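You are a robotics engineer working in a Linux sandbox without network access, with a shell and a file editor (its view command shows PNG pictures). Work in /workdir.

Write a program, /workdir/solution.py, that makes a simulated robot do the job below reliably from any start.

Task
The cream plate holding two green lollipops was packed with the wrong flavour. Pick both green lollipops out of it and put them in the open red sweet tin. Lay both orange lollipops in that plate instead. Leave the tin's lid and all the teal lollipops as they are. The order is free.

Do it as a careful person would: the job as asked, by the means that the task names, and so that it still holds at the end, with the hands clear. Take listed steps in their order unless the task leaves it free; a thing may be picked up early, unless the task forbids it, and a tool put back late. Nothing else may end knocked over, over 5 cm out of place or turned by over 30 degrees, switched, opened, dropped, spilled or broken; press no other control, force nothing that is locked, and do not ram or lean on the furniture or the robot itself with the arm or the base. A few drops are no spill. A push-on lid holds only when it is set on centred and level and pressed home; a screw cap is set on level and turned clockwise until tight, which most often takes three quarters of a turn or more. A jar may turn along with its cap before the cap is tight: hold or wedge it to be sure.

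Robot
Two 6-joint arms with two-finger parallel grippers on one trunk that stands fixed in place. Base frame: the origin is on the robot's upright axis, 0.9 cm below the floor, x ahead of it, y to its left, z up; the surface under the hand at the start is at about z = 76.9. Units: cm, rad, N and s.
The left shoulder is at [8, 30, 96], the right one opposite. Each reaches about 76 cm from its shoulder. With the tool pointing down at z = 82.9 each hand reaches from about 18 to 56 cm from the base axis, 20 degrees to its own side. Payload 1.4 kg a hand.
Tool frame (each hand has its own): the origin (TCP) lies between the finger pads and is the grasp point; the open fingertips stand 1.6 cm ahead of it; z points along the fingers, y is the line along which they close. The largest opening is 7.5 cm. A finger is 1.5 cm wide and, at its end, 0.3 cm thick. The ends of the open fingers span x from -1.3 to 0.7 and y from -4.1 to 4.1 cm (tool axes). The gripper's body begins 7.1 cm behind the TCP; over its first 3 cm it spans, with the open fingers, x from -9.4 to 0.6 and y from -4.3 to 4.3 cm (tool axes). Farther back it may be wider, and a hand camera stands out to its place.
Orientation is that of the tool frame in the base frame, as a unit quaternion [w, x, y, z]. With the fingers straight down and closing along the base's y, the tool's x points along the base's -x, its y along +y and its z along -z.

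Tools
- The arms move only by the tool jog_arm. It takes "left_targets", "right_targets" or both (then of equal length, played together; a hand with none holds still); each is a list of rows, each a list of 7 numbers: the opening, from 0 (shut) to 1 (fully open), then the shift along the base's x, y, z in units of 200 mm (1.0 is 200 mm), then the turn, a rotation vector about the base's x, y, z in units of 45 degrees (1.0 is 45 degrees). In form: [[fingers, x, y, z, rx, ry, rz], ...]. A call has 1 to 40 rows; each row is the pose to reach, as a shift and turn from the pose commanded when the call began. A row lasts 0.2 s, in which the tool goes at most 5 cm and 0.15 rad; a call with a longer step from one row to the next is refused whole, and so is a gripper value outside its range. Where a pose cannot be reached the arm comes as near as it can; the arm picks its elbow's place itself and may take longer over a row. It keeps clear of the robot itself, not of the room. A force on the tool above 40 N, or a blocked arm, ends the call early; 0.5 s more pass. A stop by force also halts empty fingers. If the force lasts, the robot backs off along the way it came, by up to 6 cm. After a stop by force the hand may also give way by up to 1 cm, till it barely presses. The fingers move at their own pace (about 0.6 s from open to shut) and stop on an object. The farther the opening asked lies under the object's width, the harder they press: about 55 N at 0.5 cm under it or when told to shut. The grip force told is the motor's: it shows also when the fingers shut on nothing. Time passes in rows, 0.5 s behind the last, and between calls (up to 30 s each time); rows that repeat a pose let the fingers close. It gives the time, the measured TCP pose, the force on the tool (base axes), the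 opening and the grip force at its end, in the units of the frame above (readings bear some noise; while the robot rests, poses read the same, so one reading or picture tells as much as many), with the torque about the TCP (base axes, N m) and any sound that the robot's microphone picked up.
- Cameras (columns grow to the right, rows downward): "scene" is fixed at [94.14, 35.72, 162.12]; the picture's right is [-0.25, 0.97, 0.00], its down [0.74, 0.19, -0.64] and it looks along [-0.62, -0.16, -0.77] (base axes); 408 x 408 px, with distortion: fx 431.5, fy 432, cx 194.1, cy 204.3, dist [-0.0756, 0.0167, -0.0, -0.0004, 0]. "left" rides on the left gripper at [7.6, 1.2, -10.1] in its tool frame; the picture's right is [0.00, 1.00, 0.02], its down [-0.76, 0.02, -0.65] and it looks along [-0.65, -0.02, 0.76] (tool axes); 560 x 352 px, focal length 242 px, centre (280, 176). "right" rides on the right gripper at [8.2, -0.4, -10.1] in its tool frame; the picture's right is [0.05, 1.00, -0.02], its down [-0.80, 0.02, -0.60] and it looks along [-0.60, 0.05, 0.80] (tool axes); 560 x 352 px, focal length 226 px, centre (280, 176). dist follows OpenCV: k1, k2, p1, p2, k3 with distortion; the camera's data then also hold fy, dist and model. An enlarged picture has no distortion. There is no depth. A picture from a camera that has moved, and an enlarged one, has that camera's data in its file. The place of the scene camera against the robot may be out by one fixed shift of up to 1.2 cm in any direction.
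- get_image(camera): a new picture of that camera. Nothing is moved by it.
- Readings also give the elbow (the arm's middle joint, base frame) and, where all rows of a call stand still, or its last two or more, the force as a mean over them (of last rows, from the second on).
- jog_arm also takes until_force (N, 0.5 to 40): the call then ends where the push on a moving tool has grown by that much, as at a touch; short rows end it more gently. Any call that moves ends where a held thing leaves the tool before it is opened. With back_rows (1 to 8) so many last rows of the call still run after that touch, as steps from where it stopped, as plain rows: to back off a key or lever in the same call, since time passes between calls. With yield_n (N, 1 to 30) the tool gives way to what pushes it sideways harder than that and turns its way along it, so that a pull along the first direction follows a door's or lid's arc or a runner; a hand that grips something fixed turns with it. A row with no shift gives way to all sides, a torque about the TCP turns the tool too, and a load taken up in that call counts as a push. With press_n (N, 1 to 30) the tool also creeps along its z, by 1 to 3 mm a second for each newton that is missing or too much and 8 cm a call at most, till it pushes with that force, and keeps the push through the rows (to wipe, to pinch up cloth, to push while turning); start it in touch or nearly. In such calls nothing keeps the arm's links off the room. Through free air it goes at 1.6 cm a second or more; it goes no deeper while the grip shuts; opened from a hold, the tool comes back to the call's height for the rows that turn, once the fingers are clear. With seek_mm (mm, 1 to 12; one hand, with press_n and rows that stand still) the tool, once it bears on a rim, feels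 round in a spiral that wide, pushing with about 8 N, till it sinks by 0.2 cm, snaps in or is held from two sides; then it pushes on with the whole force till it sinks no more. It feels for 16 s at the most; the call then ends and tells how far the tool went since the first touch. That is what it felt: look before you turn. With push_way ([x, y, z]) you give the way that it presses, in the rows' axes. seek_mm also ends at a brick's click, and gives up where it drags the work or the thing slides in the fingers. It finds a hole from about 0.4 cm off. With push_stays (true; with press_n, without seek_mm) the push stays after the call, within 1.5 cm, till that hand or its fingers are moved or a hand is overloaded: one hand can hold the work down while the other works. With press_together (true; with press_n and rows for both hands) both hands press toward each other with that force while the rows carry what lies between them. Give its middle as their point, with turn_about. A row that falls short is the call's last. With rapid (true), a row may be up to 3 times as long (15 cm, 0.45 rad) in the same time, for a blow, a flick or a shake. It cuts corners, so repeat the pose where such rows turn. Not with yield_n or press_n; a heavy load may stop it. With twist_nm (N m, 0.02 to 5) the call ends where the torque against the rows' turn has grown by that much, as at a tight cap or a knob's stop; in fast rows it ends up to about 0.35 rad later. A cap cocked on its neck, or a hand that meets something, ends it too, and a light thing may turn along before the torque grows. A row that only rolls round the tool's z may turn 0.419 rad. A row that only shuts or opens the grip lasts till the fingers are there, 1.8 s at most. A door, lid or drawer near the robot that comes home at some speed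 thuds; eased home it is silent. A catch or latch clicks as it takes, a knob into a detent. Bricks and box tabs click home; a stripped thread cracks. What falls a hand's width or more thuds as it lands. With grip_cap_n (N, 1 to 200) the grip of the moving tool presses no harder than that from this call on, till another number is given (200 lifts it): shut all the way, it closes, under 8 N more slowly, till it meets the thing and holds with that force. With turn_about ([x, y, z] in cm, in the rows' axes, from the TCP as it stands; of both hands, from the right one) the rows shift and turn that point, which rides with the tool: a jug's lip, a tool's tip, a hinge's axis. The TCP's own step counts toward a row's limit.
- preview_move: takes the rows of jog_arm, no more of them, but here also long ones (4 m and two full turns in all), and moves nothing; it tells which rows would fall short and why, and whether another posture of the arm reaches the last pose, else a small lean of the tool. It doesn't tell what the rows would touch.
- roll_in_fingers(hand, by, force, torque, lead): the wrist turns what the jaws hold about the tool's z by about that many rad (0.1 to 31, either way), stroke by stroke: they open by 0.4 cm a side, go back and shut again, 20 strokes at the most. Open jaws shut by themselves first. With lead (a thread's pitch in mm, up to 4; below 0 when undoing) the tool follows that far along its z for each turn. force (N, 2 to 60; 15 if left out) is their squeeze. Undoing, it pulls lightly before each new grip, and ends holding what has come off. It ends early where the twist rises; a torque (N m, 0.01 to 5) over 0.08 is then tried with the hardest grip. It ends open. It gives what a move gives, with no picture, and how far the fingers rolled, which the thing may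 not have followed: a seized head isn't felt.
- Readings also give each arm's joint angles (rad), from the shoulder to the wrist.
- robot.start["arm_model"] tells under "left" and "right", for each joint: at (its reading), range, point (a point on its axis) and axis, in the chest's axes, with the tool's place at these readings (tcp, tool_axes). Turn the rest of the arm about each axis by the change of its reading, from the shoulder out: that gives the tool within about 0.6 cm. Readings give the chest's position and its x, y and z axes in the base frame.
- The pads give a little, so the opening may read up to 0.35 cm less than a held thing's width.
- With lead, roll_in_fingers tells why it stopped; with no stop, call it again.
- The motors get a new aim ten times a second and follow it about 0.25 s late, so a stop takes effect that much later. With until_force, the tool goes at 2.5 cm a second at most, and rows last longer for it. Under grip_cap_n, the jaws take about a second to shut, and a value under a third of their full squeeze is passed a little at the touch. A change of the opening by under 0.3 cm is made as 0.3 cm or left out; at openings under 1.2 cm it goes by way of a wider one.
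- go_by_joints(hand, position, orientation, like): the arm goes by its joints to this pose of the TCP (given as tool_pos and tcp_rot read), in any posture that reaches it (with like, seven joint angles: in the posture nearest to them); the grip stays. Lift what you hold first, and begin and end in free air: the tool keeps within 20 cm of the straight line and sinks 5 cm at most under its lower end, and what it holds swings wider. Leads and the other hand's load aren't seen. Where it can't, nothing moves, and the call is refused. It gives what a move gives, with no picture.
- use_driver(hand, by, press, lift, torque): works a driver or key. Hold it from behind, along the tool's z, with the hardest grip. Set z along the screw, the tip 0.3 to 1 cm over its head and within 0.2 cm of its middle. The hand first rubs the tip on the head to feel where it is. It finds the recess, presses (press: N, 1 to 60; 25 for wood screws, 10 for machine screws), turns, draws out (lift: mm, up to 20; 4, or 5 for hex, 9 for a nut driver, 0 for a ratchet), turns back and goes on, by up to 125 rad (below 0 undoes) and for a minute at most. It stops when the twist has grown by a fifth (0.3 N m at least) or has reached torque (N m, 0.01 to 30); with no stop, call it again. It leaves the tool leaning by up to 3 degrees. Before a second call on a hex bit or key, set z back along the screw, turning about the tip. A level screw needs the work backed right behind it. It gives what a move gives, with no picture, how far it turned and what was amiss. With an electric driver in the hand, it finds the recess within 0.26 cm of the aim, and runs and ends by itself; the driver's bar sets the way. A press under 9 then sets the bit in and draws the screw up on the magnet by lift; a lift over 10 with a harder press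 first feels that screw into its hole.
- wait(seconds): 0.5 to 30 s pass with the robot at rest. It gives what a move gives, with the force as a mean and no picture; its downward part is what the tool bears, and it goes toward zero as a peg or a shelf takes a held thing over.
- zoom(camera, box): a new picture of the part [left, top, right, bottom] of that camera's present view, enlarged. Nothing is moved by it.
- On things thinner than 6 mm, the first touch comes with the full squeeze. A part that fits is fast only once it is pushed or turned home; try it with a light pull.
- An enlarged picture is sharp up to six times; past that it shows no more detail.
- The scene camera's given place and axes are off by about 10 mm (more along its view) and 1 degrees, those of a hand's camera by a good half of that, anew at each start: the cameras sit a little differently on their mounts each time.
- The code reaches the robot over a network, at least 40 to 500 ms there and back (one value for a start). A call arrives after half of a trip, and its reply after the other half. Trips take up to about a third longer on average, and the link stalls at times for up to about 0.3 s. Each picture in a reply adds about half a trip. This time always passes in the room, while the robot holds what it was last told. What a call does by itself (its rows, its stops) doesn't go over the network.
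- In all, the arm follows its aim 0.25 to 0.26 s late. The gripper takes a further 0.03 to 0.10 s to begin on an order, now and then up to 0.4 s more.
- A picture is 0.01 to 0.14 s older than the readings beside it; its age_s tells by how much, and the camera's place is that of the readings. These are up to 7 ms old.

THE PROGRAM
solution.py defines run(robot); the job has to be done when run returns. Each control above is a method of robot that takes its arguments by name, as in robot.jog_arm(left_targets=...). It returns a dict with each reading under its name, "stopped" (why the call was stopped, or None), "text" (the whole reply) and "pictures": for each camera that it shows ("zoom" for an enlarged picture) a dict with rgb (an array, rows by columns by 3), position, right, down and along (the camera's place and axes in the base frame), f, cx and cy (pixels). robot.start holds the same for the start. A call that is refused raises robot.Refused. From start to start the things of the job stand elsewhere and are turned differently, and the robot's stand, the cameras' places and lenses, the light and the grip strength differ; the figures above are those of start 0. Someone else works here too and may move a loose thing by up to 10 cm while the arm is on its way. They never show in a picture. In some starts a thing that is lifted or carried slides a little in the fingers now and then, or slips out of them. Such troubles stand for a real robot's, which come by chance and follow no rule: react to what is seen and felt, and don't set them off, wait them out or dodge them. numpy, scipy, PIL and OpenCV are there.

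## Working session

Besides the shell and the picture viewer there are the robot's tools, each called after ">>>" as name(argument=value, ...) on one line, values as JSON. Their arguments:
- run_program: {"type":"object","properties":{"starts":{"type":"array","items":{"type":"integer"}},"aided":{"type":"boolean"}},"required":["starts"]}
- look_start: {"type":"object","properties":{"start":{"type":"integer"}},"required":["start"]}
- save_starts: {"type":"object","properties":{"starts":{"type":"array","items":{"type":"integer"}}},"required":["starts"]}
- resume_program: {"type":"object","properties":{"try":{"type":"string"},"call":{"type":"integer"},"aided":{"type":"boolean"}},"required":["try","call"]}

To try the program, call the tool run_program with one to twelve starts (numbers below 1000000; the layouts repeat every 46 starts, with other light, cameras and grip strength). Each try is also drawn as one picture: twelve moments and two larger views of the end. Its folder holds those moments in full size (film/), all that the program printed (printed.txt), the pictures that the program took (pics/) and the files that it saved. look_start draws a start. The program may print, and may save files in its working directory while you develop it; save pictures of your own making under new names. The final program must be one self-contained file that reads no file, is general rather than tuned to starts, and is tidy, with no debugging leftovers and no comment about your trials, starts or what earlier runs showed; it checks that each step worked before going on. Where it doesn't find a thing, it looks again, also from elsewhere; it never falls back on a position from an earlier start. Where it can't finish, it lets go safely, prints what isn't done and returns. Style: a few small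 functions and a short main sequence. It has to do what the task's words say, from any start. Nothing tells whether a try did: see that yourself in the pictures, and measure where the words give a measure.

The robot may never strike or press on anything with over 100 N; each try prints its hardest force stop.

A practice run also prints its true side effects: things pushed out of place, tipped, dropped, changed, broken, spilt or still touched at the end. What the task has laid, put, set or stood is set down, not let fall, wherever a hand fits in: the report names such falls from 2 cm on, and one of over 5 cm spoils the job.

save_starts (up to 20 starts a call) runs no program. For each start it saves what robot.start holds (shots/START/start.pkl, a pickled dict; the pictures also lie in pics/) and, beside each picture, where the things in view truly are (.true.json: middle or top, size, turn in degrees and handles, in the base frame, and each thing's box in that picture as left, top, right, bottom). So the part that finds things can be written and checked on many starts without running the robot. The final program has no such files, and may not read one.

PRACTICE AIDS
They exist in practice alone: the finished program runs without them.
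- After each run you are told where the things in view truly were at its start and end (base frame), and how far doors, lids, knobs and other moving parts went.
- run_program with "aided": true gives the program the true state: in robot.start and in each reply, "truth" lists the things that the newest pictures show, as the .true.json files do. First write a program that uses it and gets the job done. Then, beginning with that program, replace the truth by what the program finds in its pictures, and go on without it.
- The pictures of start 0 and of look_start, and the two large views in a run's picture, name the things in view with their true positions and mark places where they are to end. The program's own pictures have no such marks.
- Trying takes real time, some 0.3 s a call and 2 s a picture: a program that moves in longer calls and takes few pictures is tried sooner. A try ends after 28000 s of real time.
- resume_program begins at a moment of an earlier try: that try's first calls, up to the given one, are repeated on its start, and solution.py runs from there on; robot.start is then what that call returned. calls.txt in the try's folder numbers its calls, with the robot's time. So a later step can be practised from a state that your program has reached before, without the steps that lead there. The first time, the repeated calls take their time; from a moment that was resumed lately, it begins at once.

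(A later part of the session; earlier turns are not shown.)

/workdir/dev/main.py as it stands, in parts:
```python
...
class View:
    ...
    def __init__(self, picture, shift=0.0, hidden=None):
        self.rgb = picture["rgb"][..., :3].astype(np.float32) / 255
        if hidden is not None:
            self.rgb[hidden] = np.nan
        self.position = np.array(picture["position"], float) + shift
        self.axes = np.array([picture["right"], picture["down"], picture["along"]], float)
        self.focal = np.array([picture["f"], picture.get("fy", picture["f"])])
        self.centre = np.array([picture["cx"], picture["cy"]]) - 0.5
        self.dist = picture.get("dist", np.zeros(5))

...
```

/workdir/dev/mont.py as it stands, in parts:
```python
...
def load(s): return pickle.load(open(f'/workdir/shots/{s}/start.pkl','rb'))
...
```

```bash
cd /workdir && cat dev/main.py | sed -n 520,1100p
```

```text
    rays = hand_rotation(poses[:, 3, None], LEANS) @ GAZE
    points = along(poses, HEAD_AT)[:, None] - np.arange(4, 18, 2)[:, None, None, None] * rays
    depth = np.minimum(TIN_RADIUS - apart(points, world.tin), world.tin[2] + TIN_HEIGHT - points[..., 2])
    return 15 * ramp(depth.max(0), -1.5, 0.5)


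def carry_costs(world, poses, spots):
    """[pose, hand, lean]: the cost of taking a lollipop with that hand and lean to the best of the spots."""
    costs = [reach_costs(world, hand, poses) + (SLANT_COST + spot_costs(world, hand, spots).min(0)).min(1)
             for hand in SHOULDER]
    return np.stack(costs, 1) + sight_costs(world, poses)[:, None] + PINCH_COST


def tin_spots(world):
    """Level on top of the pile, wrapper on wrappers."""
    yaws = np.radians(np.arange(0, 360, 10))
    off = np.abs(wrap(yaws - world.pile_yaw))
    height = PILE_HEIGHT + THICKNESS * (max(0, 2 - len(world.green)) + 0.5)
    heads = world.tin + height * UP - PILE_OFFSET * 0.4 * (heading(world.pile_yaw) + heading(yaws))
    return np.column_stack([heads - HEAD_AT * heading(yaws), yaws, np.minimum((off / 0.5) ** 2 + (off / 0.7) ** 6, 40)])


def overlap(spots, lollipops, discs=(), margin=0.0):
    """How much a lollipop held at each spot runs into other lollipops and (middle, radius) discs."""
    discs = list(discs) + [(along(pose, at), size) for pose in lollipops
                           for at, size in ((HEAD_AT, 3.2), (2.5, 0.5), (4.8, 0.5))]
    total = np.zeros(len(spots))
    for at, size in ((HEAD_AT, 3.2), (GRIP_AT, 1.6), (4.8, 0.8)):
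        for middle, radius in discs:
            total += np.maximum(0, size + radius + margin - apart(along(spots, at), middle)) ** 2
    return total


def plate_spots(world):
    """On the plate's floor, to one side of its middle and clear of what lies there."""
    sides, yaws = (values.ravel() for values in np.meshgrid((-3, 0, 3), np.radians(np.arange(0, 360, 15))))
    spots = np.column_stack([world.plate + UP + heading(yaws) / 2 + sides[:, None] * heading(yaws + np.pi / 2), yaws])
    cost = 2.0 * (sides == 0) + 0.4 * overlap(spots, world.laid())
    return np.column_stack([spots, np.minimum(cost, 10)])


def table_spots(world, goal):
    """On the free table, from where a new grip takes the lollipop on to the goal."""
    yaws = np.radians(np.arange(0, 360, 30))
    spots = np.array([np.append(place, yaw) for place in world.free for yaw in yaws]).reshape(-1, 4)
    cost = 0.5 * overlap(spots, world.green + world.orange, world.vessels(), 3.5)
    cost += 2 + 0.02 * apart(spots, world.plate)
    best = np.argsort(cost)[:300]
    onward = carry_costs(world, spots[best] + (1.5, 0, 0, 0), goal).min((1, 2))
    return np.column_stack([spots[best], cost[best] + onward])


def nearer_way(world, pose):
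    """The best way to slide a lollipop so that it can be taken with less lean, and the cost from there on."""
    if apart(pose, world.plate) < PLATE_RADIUS:  # the plate comes along, and has to stay near its place
        way = at_height(world.plate_place - world.plate, 0) - (3, 0, 0)
        return way, 17 if way[0] < -1.5 and np.linalg.norm(way) < 7 else 100
    ways = 6 * heading(np.radians(np.arange(100, 270, 20)))
    spots = pose[:4] + np.pad(ways, ((0, 0), (0, 1)))
    others = sorted(world.green + world.orange, key=lambda other: apart(other, pose))[1:]
    cost = np.min([reach_costs(world, hand, spots) + PINCH_COST for hand in SHOULDER], (0, 2))
    cost += 5 + 2 * overlap(spots, others, world.vessels(), 1.5)
    return ways[cost.argmin()], cost.min()


def crosswise(hand, pose):
    """The pose turned about its wrapper to lie across the arm. A hand that is set by it reaches farthest."""
    head = along(pose, HEAD_AT)
    yaw = np.arctan2(head[0] - SHOULDER[hand][0], SHOULDER[hand][1] - head[1])
    return np.append(head - HEAD_AT * heading(yaw), yaw)


def slide_costs(world, pose):
    """[hand, lean]: the cost of sliding a lollipop nearer with the fingertips on its wrapper."""
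    costs = []
    for hand in SHOULDER:
        turned = crosswise(hand, pose)
        pressed = np.append(along(turned, HEAD_AT - GRIP_AT) + THICKNESS * UP, turned[3])
        costs.append(reach_costs(world, hand, pressed[None]) + sight_costs(world, turned[None]))
    return np.concatenate(costs) + 0.2 * LEAN_COST + nearer_way(world, pose)[1]


def spots_for(world, colour, place):
    goal = tin_spots(world) if colour == "green" else plate_spots(world)
    return table_spots(world, goal) if place == "table" else goal


def plan_pick(world, colour, pose, last=(None, None, None), loyalty=0.0):
    """The best (hand, lean, place) for that lollipop, or None. The last plan and its hand each cost loyalty less."""
    goal = "tin" if colour == "green" else "plate"
    costs = {goal: carry_costs(world, pose[None], spots_for(world, colour, goal))[0]}
    if world.free and (costs[goal].min() > 4 or last[2] == "table"):
        costs["table"] = carry_costs(world, pose[None], spots_for(world, colour, "table"))[0]
    if all(apart(pose, shoulder) > 55 for shoulder in SHOULDER.values()):
        costs["nearer"] = slide_costs(world, pose)
    plans = {}
    for place, rows in costs.items():
        for hand, row in zip(SHOULDER, rows):
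            row += sum(1.5 * (SLANT_COST[lean] < 2) for other, lean in world.tried if other == hand)
            plans.update({(hand, lean, place): cost for lean, cost in enumerate(row)})
    best = min(plans, key=lambda plan: plans[plan] - loyalty * (plan == last) - loyalty * (plan[0] == last[0]))
    if best != last: dbg.say('plan', colour, pose[:4], best, np.degrees(LEANS[best[1]]), 'cost %.1f' % plans[best])  #D
    return best if plans[best] < IMPOSSIBLE else None


def pick_rotation(pose, hand, lean, place):
    return hand_rotation((crosswise(hand, pose) if place == "nearer" else pose)[3], LEANS[lean])


def plan_put(world, hand, lean, spots):
    """The best of the spots for a lollipop held with that lean and the hand's rotation there, or None."""
    costs = spot_costs(world, hand, spots) + SLANT_COST[lean]
    spot, lean = np.unravel_index(costs.argmin(), costs.shape)
    dbg.put = "yaw %.0f lean %s cost %.1f" % (np.degrees(spots[spot, 3]), np.degrees(LEANS[lean]), costs.min())  #D
    return (spots[spot], hand_rotation(spots[spot, 3], LEANS[lean])) if costs.min() < IMPOSSIBLE else None


# ---------------------------------------------------------------- surveying

class World:
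    """What is known of the table. The greens are those outside the tin; corner is the least x and y of the things."""

    def __init__(self):
        self.plate = self.plate_place = self.tin = self.pile_yaw = self.corner = self.fallen = None
        self.green, self.orange, self.free, self.tried = [], [], [], []
        self.scene_error, self.tinned = np.zeros(3), 0

    def shift(self, error):
        """Moves everything to agree with what a hand's camera has seen, unless a thing itself must have moved."""
        if apart(self.scene_error, -error) < 7.5:
            for point in [self.scene_error, self.corner, self.plate, self.plate_place, self.tin,
                          *self.green, *self.orange, *self.free]:
                point[:3] += error

    def vessels(self):
        return [(self.plate, PLATE_RADIUS), (self.tin, TIN_RADIUS)]

    def in_plate(self, pose):
        return apart(pose, self.plate) < 6.5

    def laid(self):
        return [pose for pose in self.orange if self.in_plate(pose) and pose is not self.fallen]

    def note_fall(self, laid):
        """Marks an orange lollipop that has come into the plate besides those laid, to be laid afresh."""
        if len(self.laid()) > len(laid):
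            self.fallen = max(self.laid(), key=lambda pose: sum(mismatch(pose, other) for other in laid))

    def all_found(self):
        return self.corner is not None and len(self.green) + self.tinned >= 2 and len(self.orange) >= 2

    def jobs(self):
        if self.fallen is not None:
            return [("orange", self.fallen)]
        jobs = [("green", pose) for pose in self.green]
        if not any(map(self.in_plate, self.green)):
            jobs += [("orange", pose) for pose in self.orange if not self.in_plate(pose)]
        return jobs

    def undone(self):
        checks = (("the plate was not found", self.plate is None), ("the tin was not found", self.tin is None),
                  ("not both green lollipops are known to be in the tin", self.green or self.tinned < 2),
                  ("not both orange lollipops are seen in the plate", len(self.laid()) < 2))
        return [words for words, failed in checks if failed]


def close_up(robot, camera, shift, view, point):
    """An enlarged picture of the 22 cm round a point."""
    size, half = np.array(view.rgb.shape[1::-1]), 11 * view.pixels_per_cm(point)
    middle = np.clip(view.project(point[:3]), 0, size)
    box = np.clip([middle - half, middle + half], 0, size).astype(int).ravel().tolist()
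    return View(robot.zoom(camera=camera, box=box)["pictures"]["zoom"], shift)


def free_places(view, world):
    """Places on the table that are well in view, among the things of the job and clear of the red lid."""
    places = grid(np.array([46, 3, world.plate[2] + THICKNESS / 2]), 10, 45, 5).reshape(-1, 3)
    red = likeness(view.sample(places[:, None] + np.concatenate([radius * ROUND for radius in (2, 4, 6, 8)])), "red")
    return list(places[((red < 0.7).mean(1) > 0.98) & (places[:, :2] > world.corner[:2] + (-7.5, 2)).all(1)
                       & (off_tin(view, world.tin, places) > TIN_RADIUS + 5)])


def look_over(robot, camera, world):
    """Adds to the world what one camera sees on the table. A hand's camera is first made to agree on the plate."""
    shift, doubt, slack = (world.scene_error, 0.2, 0.0) if camera == "scene" else (0.0, 1.0, 4.0)
    picture = robot.get_image(camera=camera)["pictures"][camera]
    if camera != "scene" and world.plate is not None:
        foot = find_vessel(View(picture), "plate", world.plate, (8, 8), doubt, least=1.2)
        shift = shift if foot is None else world.plate - foot
    view, area = View(picture, shift), WORK_AREA + shift
    for name in ("plate", "tin"):
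        if camera == "scene" or getattr(world, name) is None:
            foot = find_vessel(view, name, area, (22, 56), doubt, least=0.72 if camera == "scene" else 0.85)
            setattr(world, name, getattr(world, name) if foot is None else foot)
    if world.plate is None or world.tin is None:
        return
    ground = grid(at_height(area, world.plate[2] + THICKNESS), 29, 60, 0.25)
    for colour, poses in (("green", world.green), ("orange", world.orange)):
        like = np.nan_to_num(likeness(view.sample(ground), colour)) * (off_tin(view, world.tin, ground) > TIN_RADIUS)
        while len(poses) < 2 and (head := densest(like, ground)) is not None:
            for pose in find_lollipops(close_up(robot, camera, shift, view, head), colour, head, 8, doubt):
                if off_tin(view, world.tin, along(pose, HEAD_AT)) > TIN_RADIUS + slack and \
                        all(apart(along(pose, HEAD_AT), along(other, HEAD_AT)) > 3 + slack / 3 for other in poses):
                    poses.append(pose)
            like[apart(ground, head) < 7] = 0
    if world.corner is None:
        world.plate_place = world.plate.copy()
        world.corner = np.min([thing[:3] for thing in [world.plate, world.tin] + world.orange], 0)
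        world.corner[1] = min(world.corner[1], SHOULDER["right"][1])
        world.pile_yaw = find_pile_yaw(close_up(robot, camera, shift, view, world.tin + 4 * UP), world.tin)
    world.free = world.free or free_places(view, world)
    dbg.world(camera, world)  #D


def survey(robot, arms, world):
    """Looks over the table with the hands out of the way; where something is missing, with the hands' cameras too."""
    for arm in arms.values():
        arm.park()
    world.green, world.orange, world.free, world.fallen = [], [], [], None
    look_over(robot, "scene", world)
    for arm, ahead in [(arm, ahead) for ahead in (3, 19) for arm in arms.values()]:
        if world.all_found():
            break
        arm.move(arm.home * [1, 0.45, 1] + [ahead, 0, 0])
        look_over(robot, arm.hand, world)
        arm.park()


# ---------------------------------------------------------------- carrying

def sight(arm, world, colour, pose):
    """That lollipop as the hand's camera sees it now, or None. One that lies another way has to be seen clearly."""
    def bias(other):
        return 0.07 if abs(wrap(other[3] - pose[3])) < 0.6 else -0.1

    seen = [other for other in find_lollipops(arm.look(), colour, pose, 13, 2.0, bias)
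            if apart(other, world.tin) > TIN_RADIUS
            and all(mismatch(other, pose) < mismatch(other, laid) for laid in world.laid())]
    return min(seen, key=lambda other: mismatch(other, pose), default=None)


def approach(arms, world, colour, pose):
    """Brings a hand over the lollipop, looking and planning until both agree. Gives the plan and the pose seen."""
    plan, close, pose = plan_pick(world, colour, pose), False, pose.copy()
    for looks in range(1, 8):
        if plan is None:
            return None, None
        arm, R = arms[plan[0]], pick_rotation(pose, *plan)
        low_finger = WIDE / 2 * abs(R[2, 1])
        if close:
            arm.move(vantage(pose, R, 17, 3 + low_finger), R)
        else:
            for other in arms.values():
                if other is not arm:
                    other.park()
            arm.travel(vantage(pose, R, 24, 9 + low_finger), R, world.plate[2] + 15)
        seen = sight(arm, world, colour, pose)
        if seen is None:
            break
        error = seen[:3] - pose[:3]
        dbg.say('  seen', 'close' if close else 'far', error, np.degrees([wrap(seen[3] - pose[3]), *seen[4:]]).round())  #D
        if any(apart(pose, middle) < radius + 5 for middle, radius in world.vessels()):
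            world.shift(error)
        elif apart(seen, pose) < 3.5:
            world.shift(error / 2)
        last, plan = plan, plan_pick(world, colour, seen, plan, loyalty=1.2 * looks)
        steady = plan == last and abs(wrap(seen[3] - pose[3])) < 0.3
        if steady and close and np.linalg.norm(error) < 2:
            return plan, seen
        pose, close = seen, steady and (not close or np.linalg.norm(error) < 4)
    return plan, None


def straddle(arm, colour, pose, R):
    """Sets the open fingertips down astride the stick, anew while they are seen to be off. Gives the pose, or None."""
    low_finger = arm.gap / 2 * abs(R[2, 1])
    offset = at_height(1.1 * R[2, 1] * R[:, 1], low_finger)  # the lower finger has to sweep the stick in
    for _ in range(3):
        point = grip_point(pose) + offset
        arm.move(point + 3.5 * UP, R)
        if not arm.lower(point, 2.5) and arm.tip[2] > point[2] + 1.5:
            return None
        floor = arm.tip[2] - low_finger - 0.7 * abs(R[2, 0])
        view, guess = arm.look(), np.r_[pose[:2], floor + THICKNESS / 2, pose[3:]]
        quality, seen = fit(view, lollipop_score(view, colour, pose), guess, (0.7, 0.7, 0.3, 0.1, 0.03, 0.03))
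        error = (grip_point(seen) + offset - arm.tip) @ turn("Z", pose[3])
        dbg.fit(view, 'touch', quality, seen); dbg.say('  touch q %.2f' % quality, error, dbg.flush())  #D
        if quality < 0.5:
            break
        pose = seen
        if (np.abs(error[:2]) < (0.8, 0.6)).all():
            break
    return pose


def take(arm, colour, pose, lean, gap):
    """Pinches the stick off the surface and lifts it. Gives the wrapper's middle in the hand, or None."""
    arm.gap, R = gap, hand_rotation(pose[3], LEANS[lean])
    pose = straddle(arm, colour, pose, R)
    if pose is None:
        return None
    for narrower in (1.3, 0):
        rise = (arm.gap - narrower) / 2 * abs(R[2, 1])
        arm.gap = narrower
        arm.move(arm.aim - (0.05 + rise) * UP)
    arm.grip(0)
    point = grip_point(pose)
    dbg.say('  shut', (arm.tip - point) @ turn('Z', pose[3]), 'F', arm.push, dbg.flush())  #D
    stick = heading(pose[3])
    head = ((along(pose, HEAD_AT) - arm.tip) @ stick * stick + THICKNESS / 2 * UP) @ arm.R
    arm.move(at_height(arm.aim, point[2] + 4), step=2)
    dbg.say('  lifted', arm.opening, dbg.held(arm, head))  #D
    return head if arm.holds() else None


def slide(arm, world, pose, R):
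    """Draws a lollipop nearer, with the shut fingertips on the far half of its wrapper."""
    way = nearer_way(world, pose)[0]
    onward = way / np.linalg.norm(way)
    point = along(pose, HEAD_AT) - 1.2 * onward + THICKNESS / 2 * UP
    arm.gap = 0
    arm.move(point + 3 * UP, R)
    if arm.lower(point, 2.5):
        dbg.say('  press', way, dbg.flush())  #D
        arm.move(arm.aim + 0.7 * (way - UP), step=0.7)
        for _ in range(8):
            if (point + way - arm.tip) @ onward > 0.4:
                arm.move(arm.aim + 0.7 * onward)
    dbg.say('  slid', arm.tip - point, arm.push)  #D


def droops(arm, view, lean):
    """Whether the wrapper has swung down in the fingers, which turns the stick's pale end out of its place."""
    stick, _, up = (arm.R @ hand_rotation(0, LEANS[lean]).T).T
    rgb = view.sample(arm.tip + 0.3 * up + np.linspace(1.4, 2.1, 8)[:, None, None] * stick
                      + np.linspace(-0.35, 0.35, 11)[:, None] * arm.R[:, 1])
    paleness = np.nan_to_num(rgb.min(-1) / (rgb.max(-1) + 1e-3), nan=1)
    dbg.say('  pale %.2f' % np.percentile(paleness, 25, axis=0).max())  #D
    return np.percentile(paleness, 25, axis=0).max() < 0.55


def has_moved(robot, world, place):
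    """Looks whether someone has moved the plate or the tin since the survey, and follows it if so."""
    view = View(robot.get_image(camera="scene")["pictures"]["scene"], world.scene_error)
    foot = getattr(world, place)
    seen = find_vessel(view, place, foot, (12, 12), 0.2, least=0.85)
    dbg.say('  scene', place, None if seen is None else seen - foot, dbg.quality())  #D
    if seen is None or apart(seen, foot) < 2:
        return False
    for point in [foot] + (world.laid() if place == "plate" else []):
        point[:3] += seen - foot
    return True


def sight_plate(arm, world):
    """Shifts the world most of the way to where the hand's camera clearly sees the plate. Gives that shift."""
    seen = find_vessel(arm.look(), "plate", world.plate, (7, 7), 1.2, least=1.2)
    dbg.say('  PLATE', None if seen is None else seen - world.plate, dbg.quality(), dbg.put)  #D
    error = np.zeros(3) if seen is None else 0.75 * (seen - world.plate)
    world.shift(error)
    return error


def hover(arm, world, colour, lean, place, head):
    """Brings the lollipop over its spot, looking and planning until both agree. Gives spot and rotation, or None."""
    height = CARRY_HEIGHT
    for _ in range(6):
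        put = plan_put(world, arm.hand, lean, spots_for(world, colour, place))
        if put is None:
            break
        spot, R = put
        over = at_height(along(spot, HEAD_AT) - R @ head, world.plate[2] + height)
        arm.travel(over, R, over[2])
        if arm.blocked or not arm.holds():
            break
        if place != "table" and height == CARRY_HEIGHT and has_moved(arm.robot, world, place):
            continue
        if place == "plate":
            spot[:3] += sight_plate(arm, world)
        if place != "tin":
            return put
        view = arm.look()
        seen = find_vessel(view, "tin", world.tin, (6, 6), 1.2, least=0.55)
        dbg.say('  aim', height, None if seen is None else seen - world.tin, dbg.quality())  #D
        if seen is None or droops(arm, view, lean):
            break
        error = seen - world.tin
        world.shift(error)
        world.tin[:], spot[:3] = seen, spot[:3] + error
        if np.linalg.norm(error) < 1.5:
            if height < CARRY_HEIGHT:
                return put
            height = TIN_HEIGHT + 3.5
    return None


def release(arm, world):
    arm.grip(1.6)
    arm.move(at_height(arm.aim, world.plate[2] + 12), step=2)


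def set_down(arm, world, spot, R, head):
    """Lays the lollipop on that spot and lets go. Tells whether the hand got there; if not, it holds on."""
    tip, in_tin = along(spot, HEAD_AT) - R @ head, apart(spot, world.tin) < TIN_RADIUS
    if not in_tin:
        tip[2] = max(tip[2], grip_point(spot)[2])
        arm.travel(at_height(tip, world.plate[2] + 6), R, world.plate[2] + CARRY_HEIGHT)
    if not arm.holds() or apart(arm.tip, tip) > 4:
        return False
    dbg.say('  over', dbg.put, dbg.held(arm, head))  #D
    if arm.lower(tip, -0.45 if in_tin else 6, gently=in_tin):
        arm.ease_off()
    elif arm.holds() and arm.tip[2] > tip[2] + 1.5:
        return False
    dbg.say('  down', arm.tip - tip, arm.opening, dbg.flush(), dbg.held(arm, head))  #D
    release(arm, world)
    return True


def let_go(arm, world):
    """Lowers what the hand still holds onto whatever is below."""
    if arm.holds():
        arm.lower(at_height(arm.tip, world.plate[2]), 3)
        release(arm, world)


def carry(arms, world, colour, pose):
    """Takes a lollipop to where it belongs or to the table for a better grip, or else back. Tells if it got there."""
    plan, pose = approach(arms, world, colour, pose)
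    if plan is None:
        return False
    hand, lean, place = plan
    world.tried.append((hand, lean))
    arm = arms[hand]
    if pose is None:
        return False
    if place == "nearer":
        slide(arm, world, pose, pick_rotation(pose, *plan))
        return False
    head = take(arm, colour, pose, lean, NARROW if world.in_plate(pose) and abs(LEANS[lean, 2]) < 0.3 else AJAR)
    if head is None:
        return False
    put = hover(arm, world, colour, lean, place, head)
    done = put is not None and set_down(arm, world, *put, head)
    if not done and arm.holds():
        set_down(arm, world, pose, hand_rotation(pose[3], LEANS[lean]), head)
        let_go(arm, world)
    world.tinned += done and place == "tin"
    return done


def repack(robot, arms, world):
    """Carries one lollipop after another, looking over the table each time to see what is left to do."""
    misses = 0
    for _ in range(30):
        jobs, laid = world.jobs(), world.laid()
        if not jobs or misses > 14:
            break
        if carry(arms, world, *jobs[misses % len(jobs)]):
            misses, world.tried = 0, []
        else:
            misses += 1
            dbg.say('MISS', misses)  #D
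        survey(robot, arms, world)
        if 0 < misses < 6:
            world.note_fall(laid)


def run(robot):
    robot = dbg.start(robot)  #D
    arms, world = {hand: Arm(robot, hand) for hand in SHOULDER}, World()
    try:
        for arm in arms.values():
            arm.park()
        for arm in arms.values():
            arm.calibrate()
        survey(robot, arms, world)
        repack(robot, arms, world)
    except robot.Refused as refusal:
        print("The robot refused a call:", refusal)
        for arm in arms.values():
            let_go(arm, world)
    print("Not done: " + "; ".join(world.undone()) + "." if world.undone() else "Done.")
    dbg.end()  #D
```

```bash
cd /workdir && cat dev/scenes.py && cat dev/dbg.py && python3 dev/scenes.py runs/046_start306 0 0 1 850 960 hand && sed -n 555,645p runs/046_start306/calls.txt | cut -c1-200
```

```text
import sys,glob,json,cv2,numpy as np
# scenes.py run x y half t0 t1 [camera]
sys.path.insert(0,'/workdir/dev'); import main as M
d=sys.argv[1]; x,y,half,t0,t1=map(float,sys.argv[2:7]); cam=sys.argv[7] if len(sys.argv)>7 else 'scene'
calls=[l.split() for l in open(d+'/calls.txt')]; calls=[c for c in calls if c[3] in('get_image','zoom')]
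pics=sorted(glob.glob(d+'/pics/*.png'),key=lambda p:int(p.split('/')[-1].split('_')[0]))[3:]; L=[]
for c,p in zip(calls,pics):
    if not t0<=float(c[1])<=t1: continue
    im=cv2.imread(p); j=json.load(open(p[:-3]+'json'))
    if cam=='scene' and 'scene' in p:
        v=M.View(dict(j,rgb=im)); P=np.array([x,y,77.]); u=v.project(P); h=half*v.pixels_per_cm(P)
        im=cv2.resize(cv2.getRectSubPix(im,(int(2*h),int(2*h*166/264)),tuple(map(float,u))),(264,166),interpolation=cv2.INTER_CUBIC)
    elif cam=='hand' and ('left' in p or 'right' in p): im=cv2.resize(im,(264,166),interpolation=cv2.INTER_AREA)
    else: continue
    cv2.putText(im,f'{c[0]}: {c[1]} '+p.split('_')[-1][0],(2,12),0,0.45,(0,255,255),1); L.append(im)
print(len(L)); L=L[:36]
while len(L)%6: L.append(0*L[0])
cv2.imwrite('/workdir/dev/m.png',np.vstack([np.hstack(L[i:i+6]) for i in range(0,len(L),6)]))
import numpy as np, cv2, pickle
np.set_printoptions(precision=2,suppress=True,linewidth=200)
S=dict(truth=None,t=0,fits=[],trace=[],robot=None); put=None
class Proxy:
    def __init__(s,r): s._r=r; s.start=r.start; s.Refused=r.Refused
    def __getattr__(s,n):
        f=getattr(s._r,n)
        def call(**k):
            r=f(**k); S['t']=r.get('t',S['t'])
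            if r.get('truth') and r.get('pictures'): S['truth']=r['truth']
            if r.get('sound'): say('SOUND',r['sound'])
            return r
        return call
def start(r):
    S.update(dropped=False,truth=None,t=0,fits=[],trace=[],aided='truth' in r.start,log=open('log.txt','w')); S['robot']=Proxy(r); return S['robot']
def say(*a):
    if S.get('log'): print('%5.0f'%S['t'],*a,file=S['log'],flush=True)
    else: print(*a)
def stopped(r): say('STOPPED',[l for l in r['text'].split('\n') if not l.startswith(('left_','right_','chest','t:','right joints','left joints'))])
def fit(view,name,q,pose):
    from scipy.spatial.transform import Rotation as Ro
    im=(np.nan_to_num(view.rgb,nan=.5)*255).astype(np.uint8).copy(); R=Ro.from_euler('ZYX',pose[3:]).as_matrix()
    if name in('plate','tin'):
        r,z=(12,3.4) if name=='plate' else (7.3,8); a=np.linspace(0,6.28,40); P=np.c_[r*np.cos(a),r*np.sin(a),z+0*a]
    else: P=np.array([(-5.35,-2.72,0),(-5.35,2.72,0),(1.05,2.72,0),(1.05,-2.72,0),(5.35,0,0),(2.7,0,0)])
    for u in view.project(pose[:3]+P@R.T): cv2.circle(im,tuple(int(round(x)) for x in np.clip(u,-99,9999)),3,(255,0,255),-1)
    k=min(264/im.shape[1],166/im.shape[0]); im=cv2.resize(im,None,fx=k,fy=k,interpolation=cv2.INTER_AREA); o=np.zeros((166,264,3),np.uint8); o[:im.shape[0],:im.shape[1]]=im[:166,:264,::-1]
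    cv2.putText(o,'%.0f %s %.2f'%(S['t'],name,q),(2,12),0,0.45,(0,255,255),1); S['fits'].append((S['t'],name,q,o,view.rgb.shape))
def trace(arm,tip,first=False):
    if first: S['trace']=[]
    S['trace'].append('%.1f/%.1f/%.1f'%(arm.tip[2]-tip[2],np.hypot(*(arm.tip-tip)[:2]),arm.push))
def quality(): return 'q %.2f'%S['fits'][-1][2]
def flush(): return ' '.join(S['trace'][-7:])
def held(arm,head):
    if not S['aided']: return ''
    S['robot'].get_image(camera=arm.hand); L=[t for t in S['truth'] if t['name']=='lollipop']
    if not L: return 'none'
    hd=lambda t:np.array(t['centre'])-2.15*np.array([np.cos(np.radians(t['yaw'])),np.sin(np.radians(t['yaw'])),0])
    p=arm.tip+arm.R@head; t=min(L,key=lambda t:np.linalg.norm(hd(t)-p)); T=[x for x in S['truth'] if x['name']=='sweet tin']
    s=f"| true-head {hd(t)-p} yaw {t['yaw']} tilt {t['tilt']}"
    if T and np.hypot(*(hd(t)-T[0]['centre'])[:2])<7: s+=f" in tin {hd(t)-T[0]['centre']+[0,0,4]}"
    P=[x for x in S['truth'] if x['name']=='plate']
    if P and np.hypot(*(hd(t)-P[0]['centre'])[:2])<12: s+=f" on plate {hd(t)-P[0]['centre']+[0,0,1.7]}"
    return s
def world(camera,w):
    if S.get('aided'):
        S['robot'].get_image(camera='scene'); say('TRUE',[(t['name'],t['centre'][:2],t['yaw']) for t in S['truth'] if t['name'] in('plate',)])
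    f=lambda L:[(*np.round(p[:3],1).tolist(),round(np.degrees(p[3]))%360) for p in L]
    say('WORLD',camera,'plate',w.plate,'tin',w.tin,round(np.degrees(w.pile_yaw)),'g',f(w.green),'o',f(w.orange),'free',len(w.free))
def end():
    L=[f[3] for f in S['fits']]
    pickle.dump([(t,n,q,cv2.imencode('.jpg',o)[1],sh) for t,n,q,o,sh in S['fits']],open('fits.pkl','wb'))
    print('t',S['t'])

def plate(arm,head,w):
    if not S['aided']: return ''
    L=[t for t in S['truth'] if t['name']=='lollipop']; P=[x for x in S['truth'] if x['name']=='plate']
    if not L or not P: return 'none'
    hd=lambda t:np.array(t['centre'])-2.15*np.array([np.cos(np.radians(t['yaw'])),np.sin(np.radians(t['yaw'])),0])
    p=arm.tip+arm.R@head; t=min(L,key=lambda t:np.linalg.norm(hd(t)-p))
    return '| should be %s'%(np.array(P[0]['centre'])-[0,0,1.7]-(hd(t)-p)-w.plate)

def drop(arm,place,where):
    if place==where and not S.get('dropped'):
        S['dropped']=True; say('TEST DROP'); arm.grip(2); arm.grip(0)
6
555 840.2 s jog_arm
556 840.4 s get_image
557 841.6 s jog_arm
558 843.1 s jog_arm
559 844.3 s jog_arm
560 845.7 s jog_arm
561 847.2 s jog_arm
562 851.4 s jog_arm
563 853.2 s jog_arm
564 853.5 s get_image
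565 855.2 s zoom
566 856.2 s zoom
567 862.8 s jog_arm
568 864.0 s jog_arm
569 864.2 s get_image
570 867.1 s jog_arm
571 871.8 s jog_arm
572 873.0 s jog_arm
573 877.8 s jog_arm
574 879.6 s jog_arm
575 880.8 s jog_arm
576 881.1 s get_image
577 884.2 s jog_arm
578 884.4 s get_image
579 887.4 s jog_arm
580 888.4 s jog_arm
581 889.4 s jog_arm
582 890.4 s jog_arm
583 891.4 s jog_arm
584 892.3 s jog_arm
585 893.3 s jog_arm
586 894.3 s jog_arm
587 895.2 s jog_arm
588 896.2 s jog_arm
589 896.5 s get_image
590 898.1 s jog_arm
591 899.1 s jog_arm
592 900.1 s jog_arm
593 901.1 s jog_arm
594 902.1 s jog_arm
595 903.0 s jog_arm
596 904.0 s jog_arm
597 905.0 s jog_arm
598 906.0 s jog_arm
599 906.2 s get_image
600 907.6 s jog_arm
601 908.6 s jog_arm
602 909.6 s jog_arm
603 910.6 s jog_arm
604 911.6 s jog_arm
605 912.7 s jog_arm
606 913.6 s jog_arm
607 914.6 s jog_arm
608 915.6 s jog_arm
609 917.0 s jog_arm
610 917.5 s get_image
611 918.7 s jog_arm
612 919.7 s jog_arm
613 920.9 s jog_arm
614 922.7 s jog_arm
615 924.8 s jog_arm
616 929.5 s jog_arm
617 932.3 s jog_arm
618 933.3 s jog_arm
619 934.9 s jog_arm
620 935.9 s jog_arm
621 936.8 s jog_arm
622 937.9 s jog_arm
623 938.8 s jog_arm
624 939.8 s jog_arm
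625 940.8 s jog_arm
626 941.7 s jog_arm
627 942.7 s jog_arm
628 943.7 s jog_arm
629 944.6 s jog_arm
630 945.6 s jog_arm
631 946.9 s jog_arm
632 949.3 s jog_arm
633 950.7 s jog_arm
634 955.0 s jog_arm
635 956.7 s jog_arm
636 956.9 s get_image
637 958.6 s zoom
638 959.6 s zoom
639 967.3 s jog_arm
640 968.6 s jog_arm
641 969.8 s jog_arm
642 970.1 s get_image
643 973.2 s jog_arm
644 973.5 s get_image
645 976.4 s jog_arm
```

View /workdir/dev/m.png

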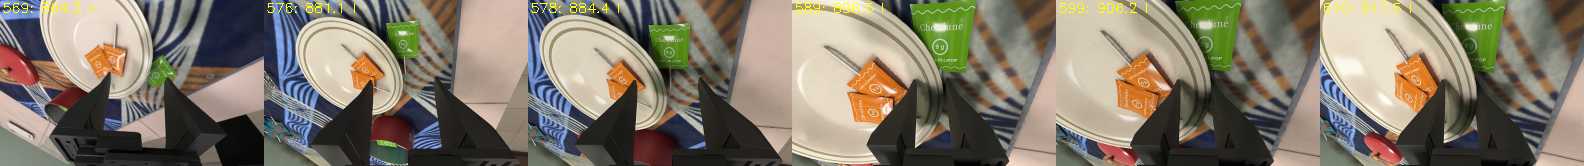

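```bash
cd /workdir && python3 dev/scenes.py runs/046_start306 0 0 1 230 460 hand && cp dev/m.png dev/m1.png && python3 dev/scenes.py runs/046_start306 50 15 25 200 960 && sed -n 170,240p runs/046_start306/calls.txt | cut -c1-100 | awk '{printf "%s; ", $0}'
```

```text
18
18
170 246.1 s jog_arm; 171 247.0 s jog_arm; 172 248.0 s jog_arm; 173 248.9 s jog_arm; 174 250.1 s jog_arm; 175 251.1 s jog_arm; 176 252.1 s jog_arm; 177 253.1 s jog_arm; 178 253.3 s get_image; 179 255.0 s jog_arm; 180 256.4 s jog_arm; 181 257.7 s jog_arm; 182 259.1 s jog_arm; 183 261.5 s jog_arm; 184 266.2 s jog_arm; 185 269.1 s jog_arm; 186 270.0 s jog_arm; 187 271.7 s jog_arm; 188 272.7 s jog_arm; 189 273.6 s jog_arm; 190 274.6 s jog_arm; 191 275.6 s jog_arm; 192 276.6 s jog_arm; 193 277.5 s jog_arm; 194 278.5 s jog_arm; 195 279.5 s jog_arm; 196 280.4 s jog_arm; 197 281.4 s jog_arm; 198 282.4 s jog_arm; 199 283.4 s jog_arm; 200 284.3 s jog_arm; 201 285.3 s jog_arm; 202 286.3 s jog_arm; 203 287.2 s jog_arm; 204 288.2 s jog_arm; 205 289.2 s jog_arm; 206 290.1 s jog_arm; 207 291.6 s jog_arm; 208 293.7 s jog_arm; 209 294.9 s jog_arm; 210 299.1 s jog_arm; 211 300.7 s jog_arm; 212 301.0 s get_image; 213 302.7 s zoom; 214 303.7 s zoom; 215 304.7 s zoom; 216 309.6 s jog_arm; 217 310.8 s jog_arm; 218 311.0 s get_image; 219 313.3 s jog_arm; 220 313.6 s get_image; 221 316.8 s jog_arm; 222 318.9 s jog_arm; 223 320.5 s jog_arm; 224 320.8 s get_image; 225 324.0 s jog_arm; 226 324.2 s get_image; 227 327.1 s jog_arm; 228 328.1 s jog_arm; 229 329.0 s jog_arm; 230 330.0 s jog_arm; 231 331.0 s jog_arm; 232 331.9 s jog_arm; 233 332.2 s get_image; 234 333.6 s jog_arm; 235 334.8 s jog_arm; 236 336.0 s jog_arm; 237 337.3 s jog_arm; 238 339.1 s jog_arm; 239 343.2 s jog_arm; 240 345.0 s jog_arm; 
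```

View /workdir/dev/m1.png

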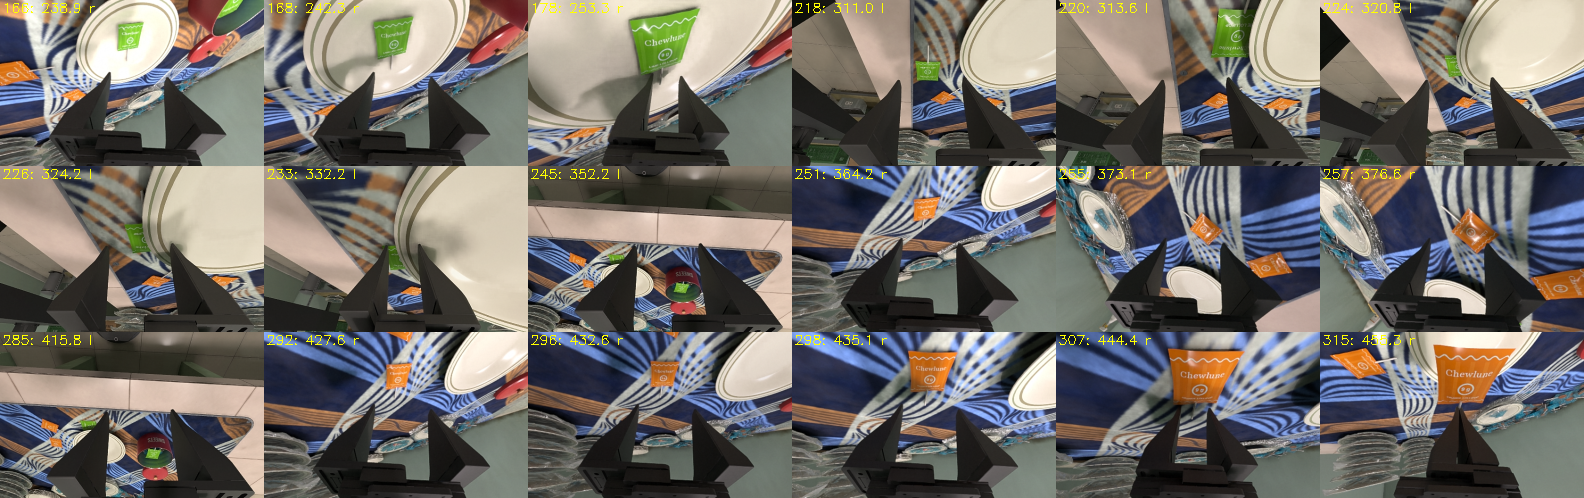

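View /workdir/dev/m.png

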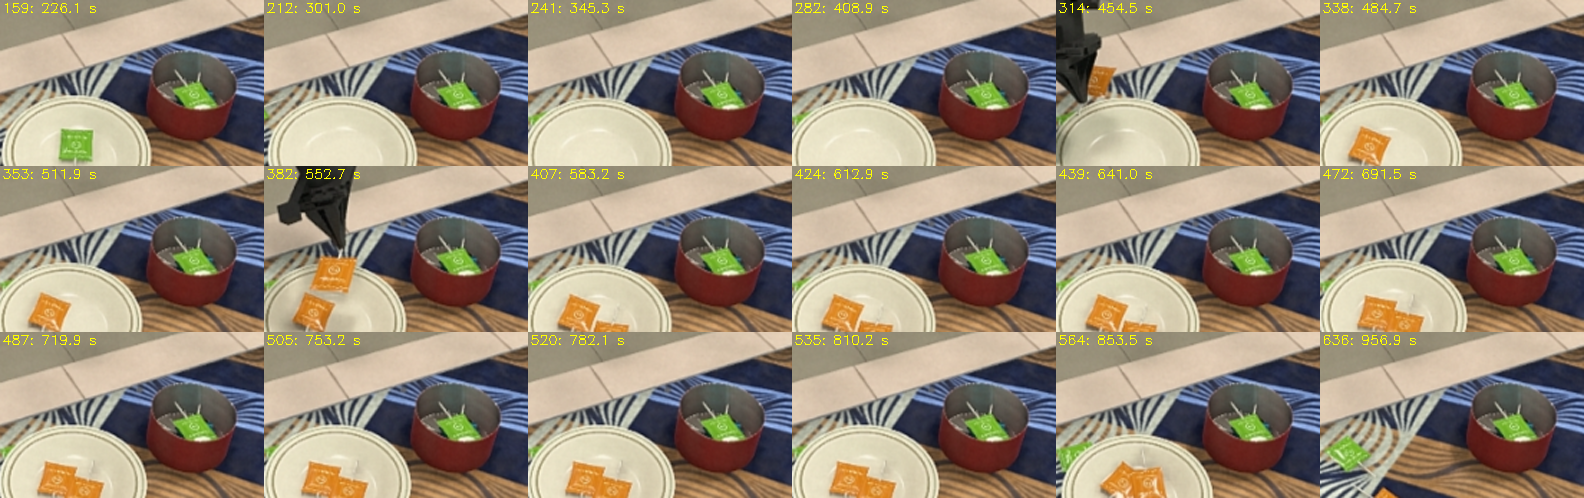

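```bash
cd /workdir && cat > dev/pics.py <<'E'
import sys,glob,json,cv2,numpy as np
# pics.py run call call ...  -> dev/m.png at full size
d=sys.argv[1]; want=sys.argv[2:]
calls=[l.split() for l in open(d+'/calls.txt')]; calls=[c for c in calls if c[3] in('get_image','zoom')]
pics=sorted(glob.glob(d+'/pics/*.png'),key=lambda p:int(p.split('/')[-1].split('_')[0]))[3:]; L=[]
for c,p in zip(calls,pics):
    if c[0] in want:
        im=cv2.imread(p); k=min(560/im.shape[1],352/im.shape[0]); im=cv2.resize(im,None,fx=k,fy=k,interpolation=cv2.INTER_AREA); o=np.zeros((352,560,3),np.uint8); o[:im.shape[0],:im.shape[1]]=im[:352,:560]
        j=json.load(open(p[:-3]+'json')); print(c[0],p,np.round(j['position'],1),np.round(j['along'],2))
        cv2.putText(o,f'{c[0]}: {c[1]}',(2,14),0,0.5,(0,255,255),1); L.append(o)
while len(L)%3: L.append(0*L[0])
cv2.imwrite('/workdir/dev/m.png',np.vstack([np.hstack(L[i:i+3]) for i in range(0,len(L),3)]))
E
python3 dev/pics.py runs/046_start306 213 218 220 224 226 242
```

```text
213 runs/046_start306/pics/247_zoom.png [110.1 -29.7 149. ] [-0.64  0.33 -0.69]
218 runs/046_start306/pics/252_left.png [45.1 10.4 95.8] [-0.04 -0.79 -0.61]
220 runs/046_start306/pics/254_left.png [45.4  4.3 90.3] [-0.08 -0.8  -0.6 ]
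224 runs/046_start306/pics/259_left.png [52.1 13.9 94.7] [-0.15 -0.78 -0.6 ]
226 runs/046_start306/pics/261_left.png [51.5  8.7 88.2] [-0.21 -0.77 -0.6 ]
242 runs/046_start306/pics/278_zoom.png [110.1 -29.7 149. ] [-0.64  0.33 -0.69]
```

View /workdir/dev/m.png

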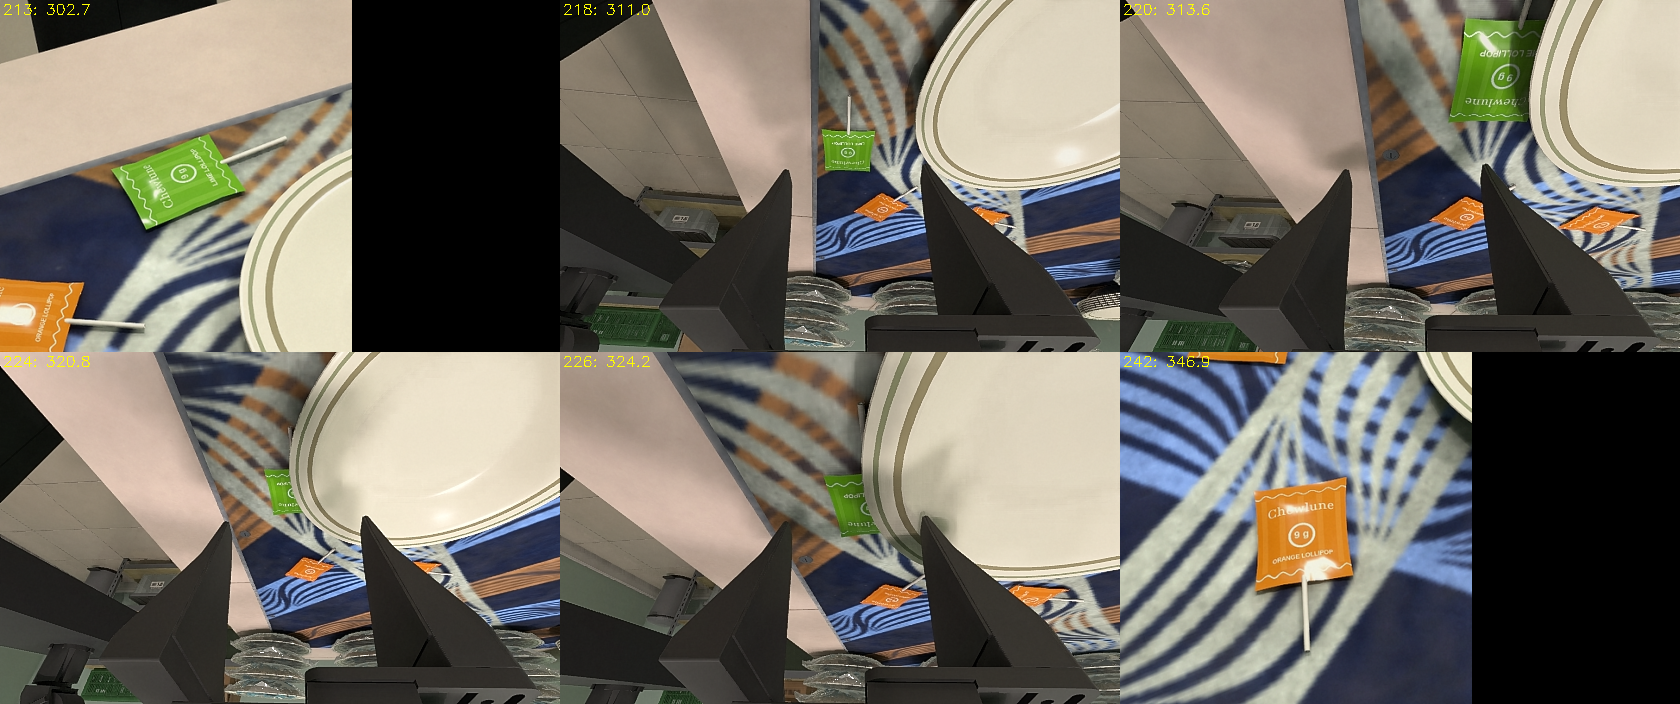

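```bash
cd /workdir && cp solution.py dev/final_046_check.py && cat > solution.py <<'E'
def run(robot):
    s=robot.start
    print({k:s[k] for k in s if k.startswith('left_') })
    r=robot.get_image(camera='left'); print([t for t in r['truth'] if t['name'] in('plate',)])
    r=robot.get_image(camera='scene'); print([t for t in r['truth'] if t['name'] in('plate',)])
E
grep -h "touch q" runs/04[0-5]_start*/log.txt | awk '{print $4}' | sort -n | awk '{a[NR]=$1} END{print NR, a[1],a[int(NR*.01)],a[int(NR*.02)],a[int(NR*.05)],a[int(NR*.1)],a[int(NR*.5)]}'; grep -h "touch q" runs/04[0-5]_start*/log.txt | head -5
```

```text
165 0.23 0.23 0.31 0.41 0.57 0.95
   65   touch q 1.13 [-0.03  0.16 -0.2 ] 2.9/0.1/1.8 2.3/0.4/1.2 1.2/0.1/2.1 0.5/0.2/1.3 0.1/0.1/2.6 0.1/0.1/4.1 0.0/0.2/6.8
  129   touch q 1.33 [-0.09 -0.02 -0.27] 3.8/0.2/0.0 3.2/0.3/1.0 2.2/0.1/0.8 1.1/0.1/2.7 0.6/0.0/1.4 0.5/0.1/2.8 0.4/0.1/4.6
  193   touch q 0.97 [0.65 0.02 0.01] 3.0/0.3/-1.0 2.8/0.3/1.1 2.1/0.2/2.0 1.0/0.1/1.1 0.5/0.1/2.1 0.4/0.1/3.6 0.3/0.1/6.6
  251   touch q 0.91 [ 0.43 -0.37 -0.31] 3.6/0.1/0.7 3.1/0.2/1.7 2.0/0.1/0.6 1.1/0.1/2.1 0.8/0.1/1.3 0.6/0.1/4.7
  321   touch q 0.60 [ 1.15  0.13 -0.47] 2.3/0.1/-0.3 2.3/0.5/1.1 1.4/0.6/1.7 0.7/0.4/2.6 0.7/0.5/3.3 0.7/0.5/3.2 0.7/0.5/4.8
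```

>>> resume_program(try="046_start306", call=615, aided=true)

```text
start 306: the program ran to its end; ended at 926 s after 2 calls; force stops 0; side effects: plate tipped; plate was pushed out of place; plate is still touched; picture: runs/047_start306/film.png
truly, at the start (base frame, cm): lollipop middle [63.1, 1.4, 76.9], turned -27.0 degrees; lollipop middle [61.1, -3.4, 76.9], turned -22.0 degrees; lollipop middle [51.9, -19.8, 76.2], turned 59.0 degrees; plate middle [60.7, -0.4, 77.5], turned -112.0 degrees; lollipop middle [69.1, -23.6, 76.2], turned -16.0 degrees; sweet tin middle [60.3, 23.9, 79.8], turned -93.0 degrees
truly, at the end (base frame, cm): lollipop middle [50.7, -2.3, 76.2], turned 81.0 degrees; lollipop middle [59.8, 24.0, 80.6], turned 173.0 degrees; lollipop middle [62.6, 2.6, 78.2], turned 157.0 degrees; plate middle [55.8, 2.3, 84.6], turned -119.0 degrees; lollipop middle [68.9, -1.4, 76.2], turned -114.0 degrees; lollipop middle [60.5, 25.2, 79.8], turned 137.0 degrees; sweet tin middle [60.3, 23.9, 79.8], turned -93.0 degrees; lollipop middle [60.5, 22.5, 79.0], turned -138.0 degrees; lollipop gift pack middle [36.4, -69.4, 89.8], turned -50.0 degrees; lollipop gift pack middle [37.1, -69.2, 85.8], turned 135.0 degrees; lollipop gift pack middle [37.6, -68.9, 81.8], turned -55.0 degrees; lollipop gift pack middle [37.8, -68.9, 77.8], turned 135.0 degrees
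{'left_tool_pos': [50.08, 1.2, 93.59], 'left_tcp_rot': [0.077, -0.626, 0.771, -0.092], 'left_wrist_force': [-0.6, 1.4, -1.7], 'left_torque': [0.02, -0.42, -0.03], 'left_opening': 0.55, 'left_finger_force': 24.3, 'left_joint angles': [0.524, 0.784, 0.0, 0.939, 1.19, 1.649, 1.88], 'left_elbow': [23.9, 19.71, 114.7]}
[{'name': 'plate', 'centre': [55.8, 2.3, 84.6], 'size': [24.0, 24.0, 3.4], 'yaw': -119.0, 'tilt': 53, 'foot_top_z': [70.4, 98.8]}]
[{'name': 'plate', 'centre': [55.8, 2.3, 84.6], 'size': [24.0, 24.0, 3.4], 'yaw': -119.0, 'tilt': 53, 'foot_top_z': [70.4, 98.8]}]
```

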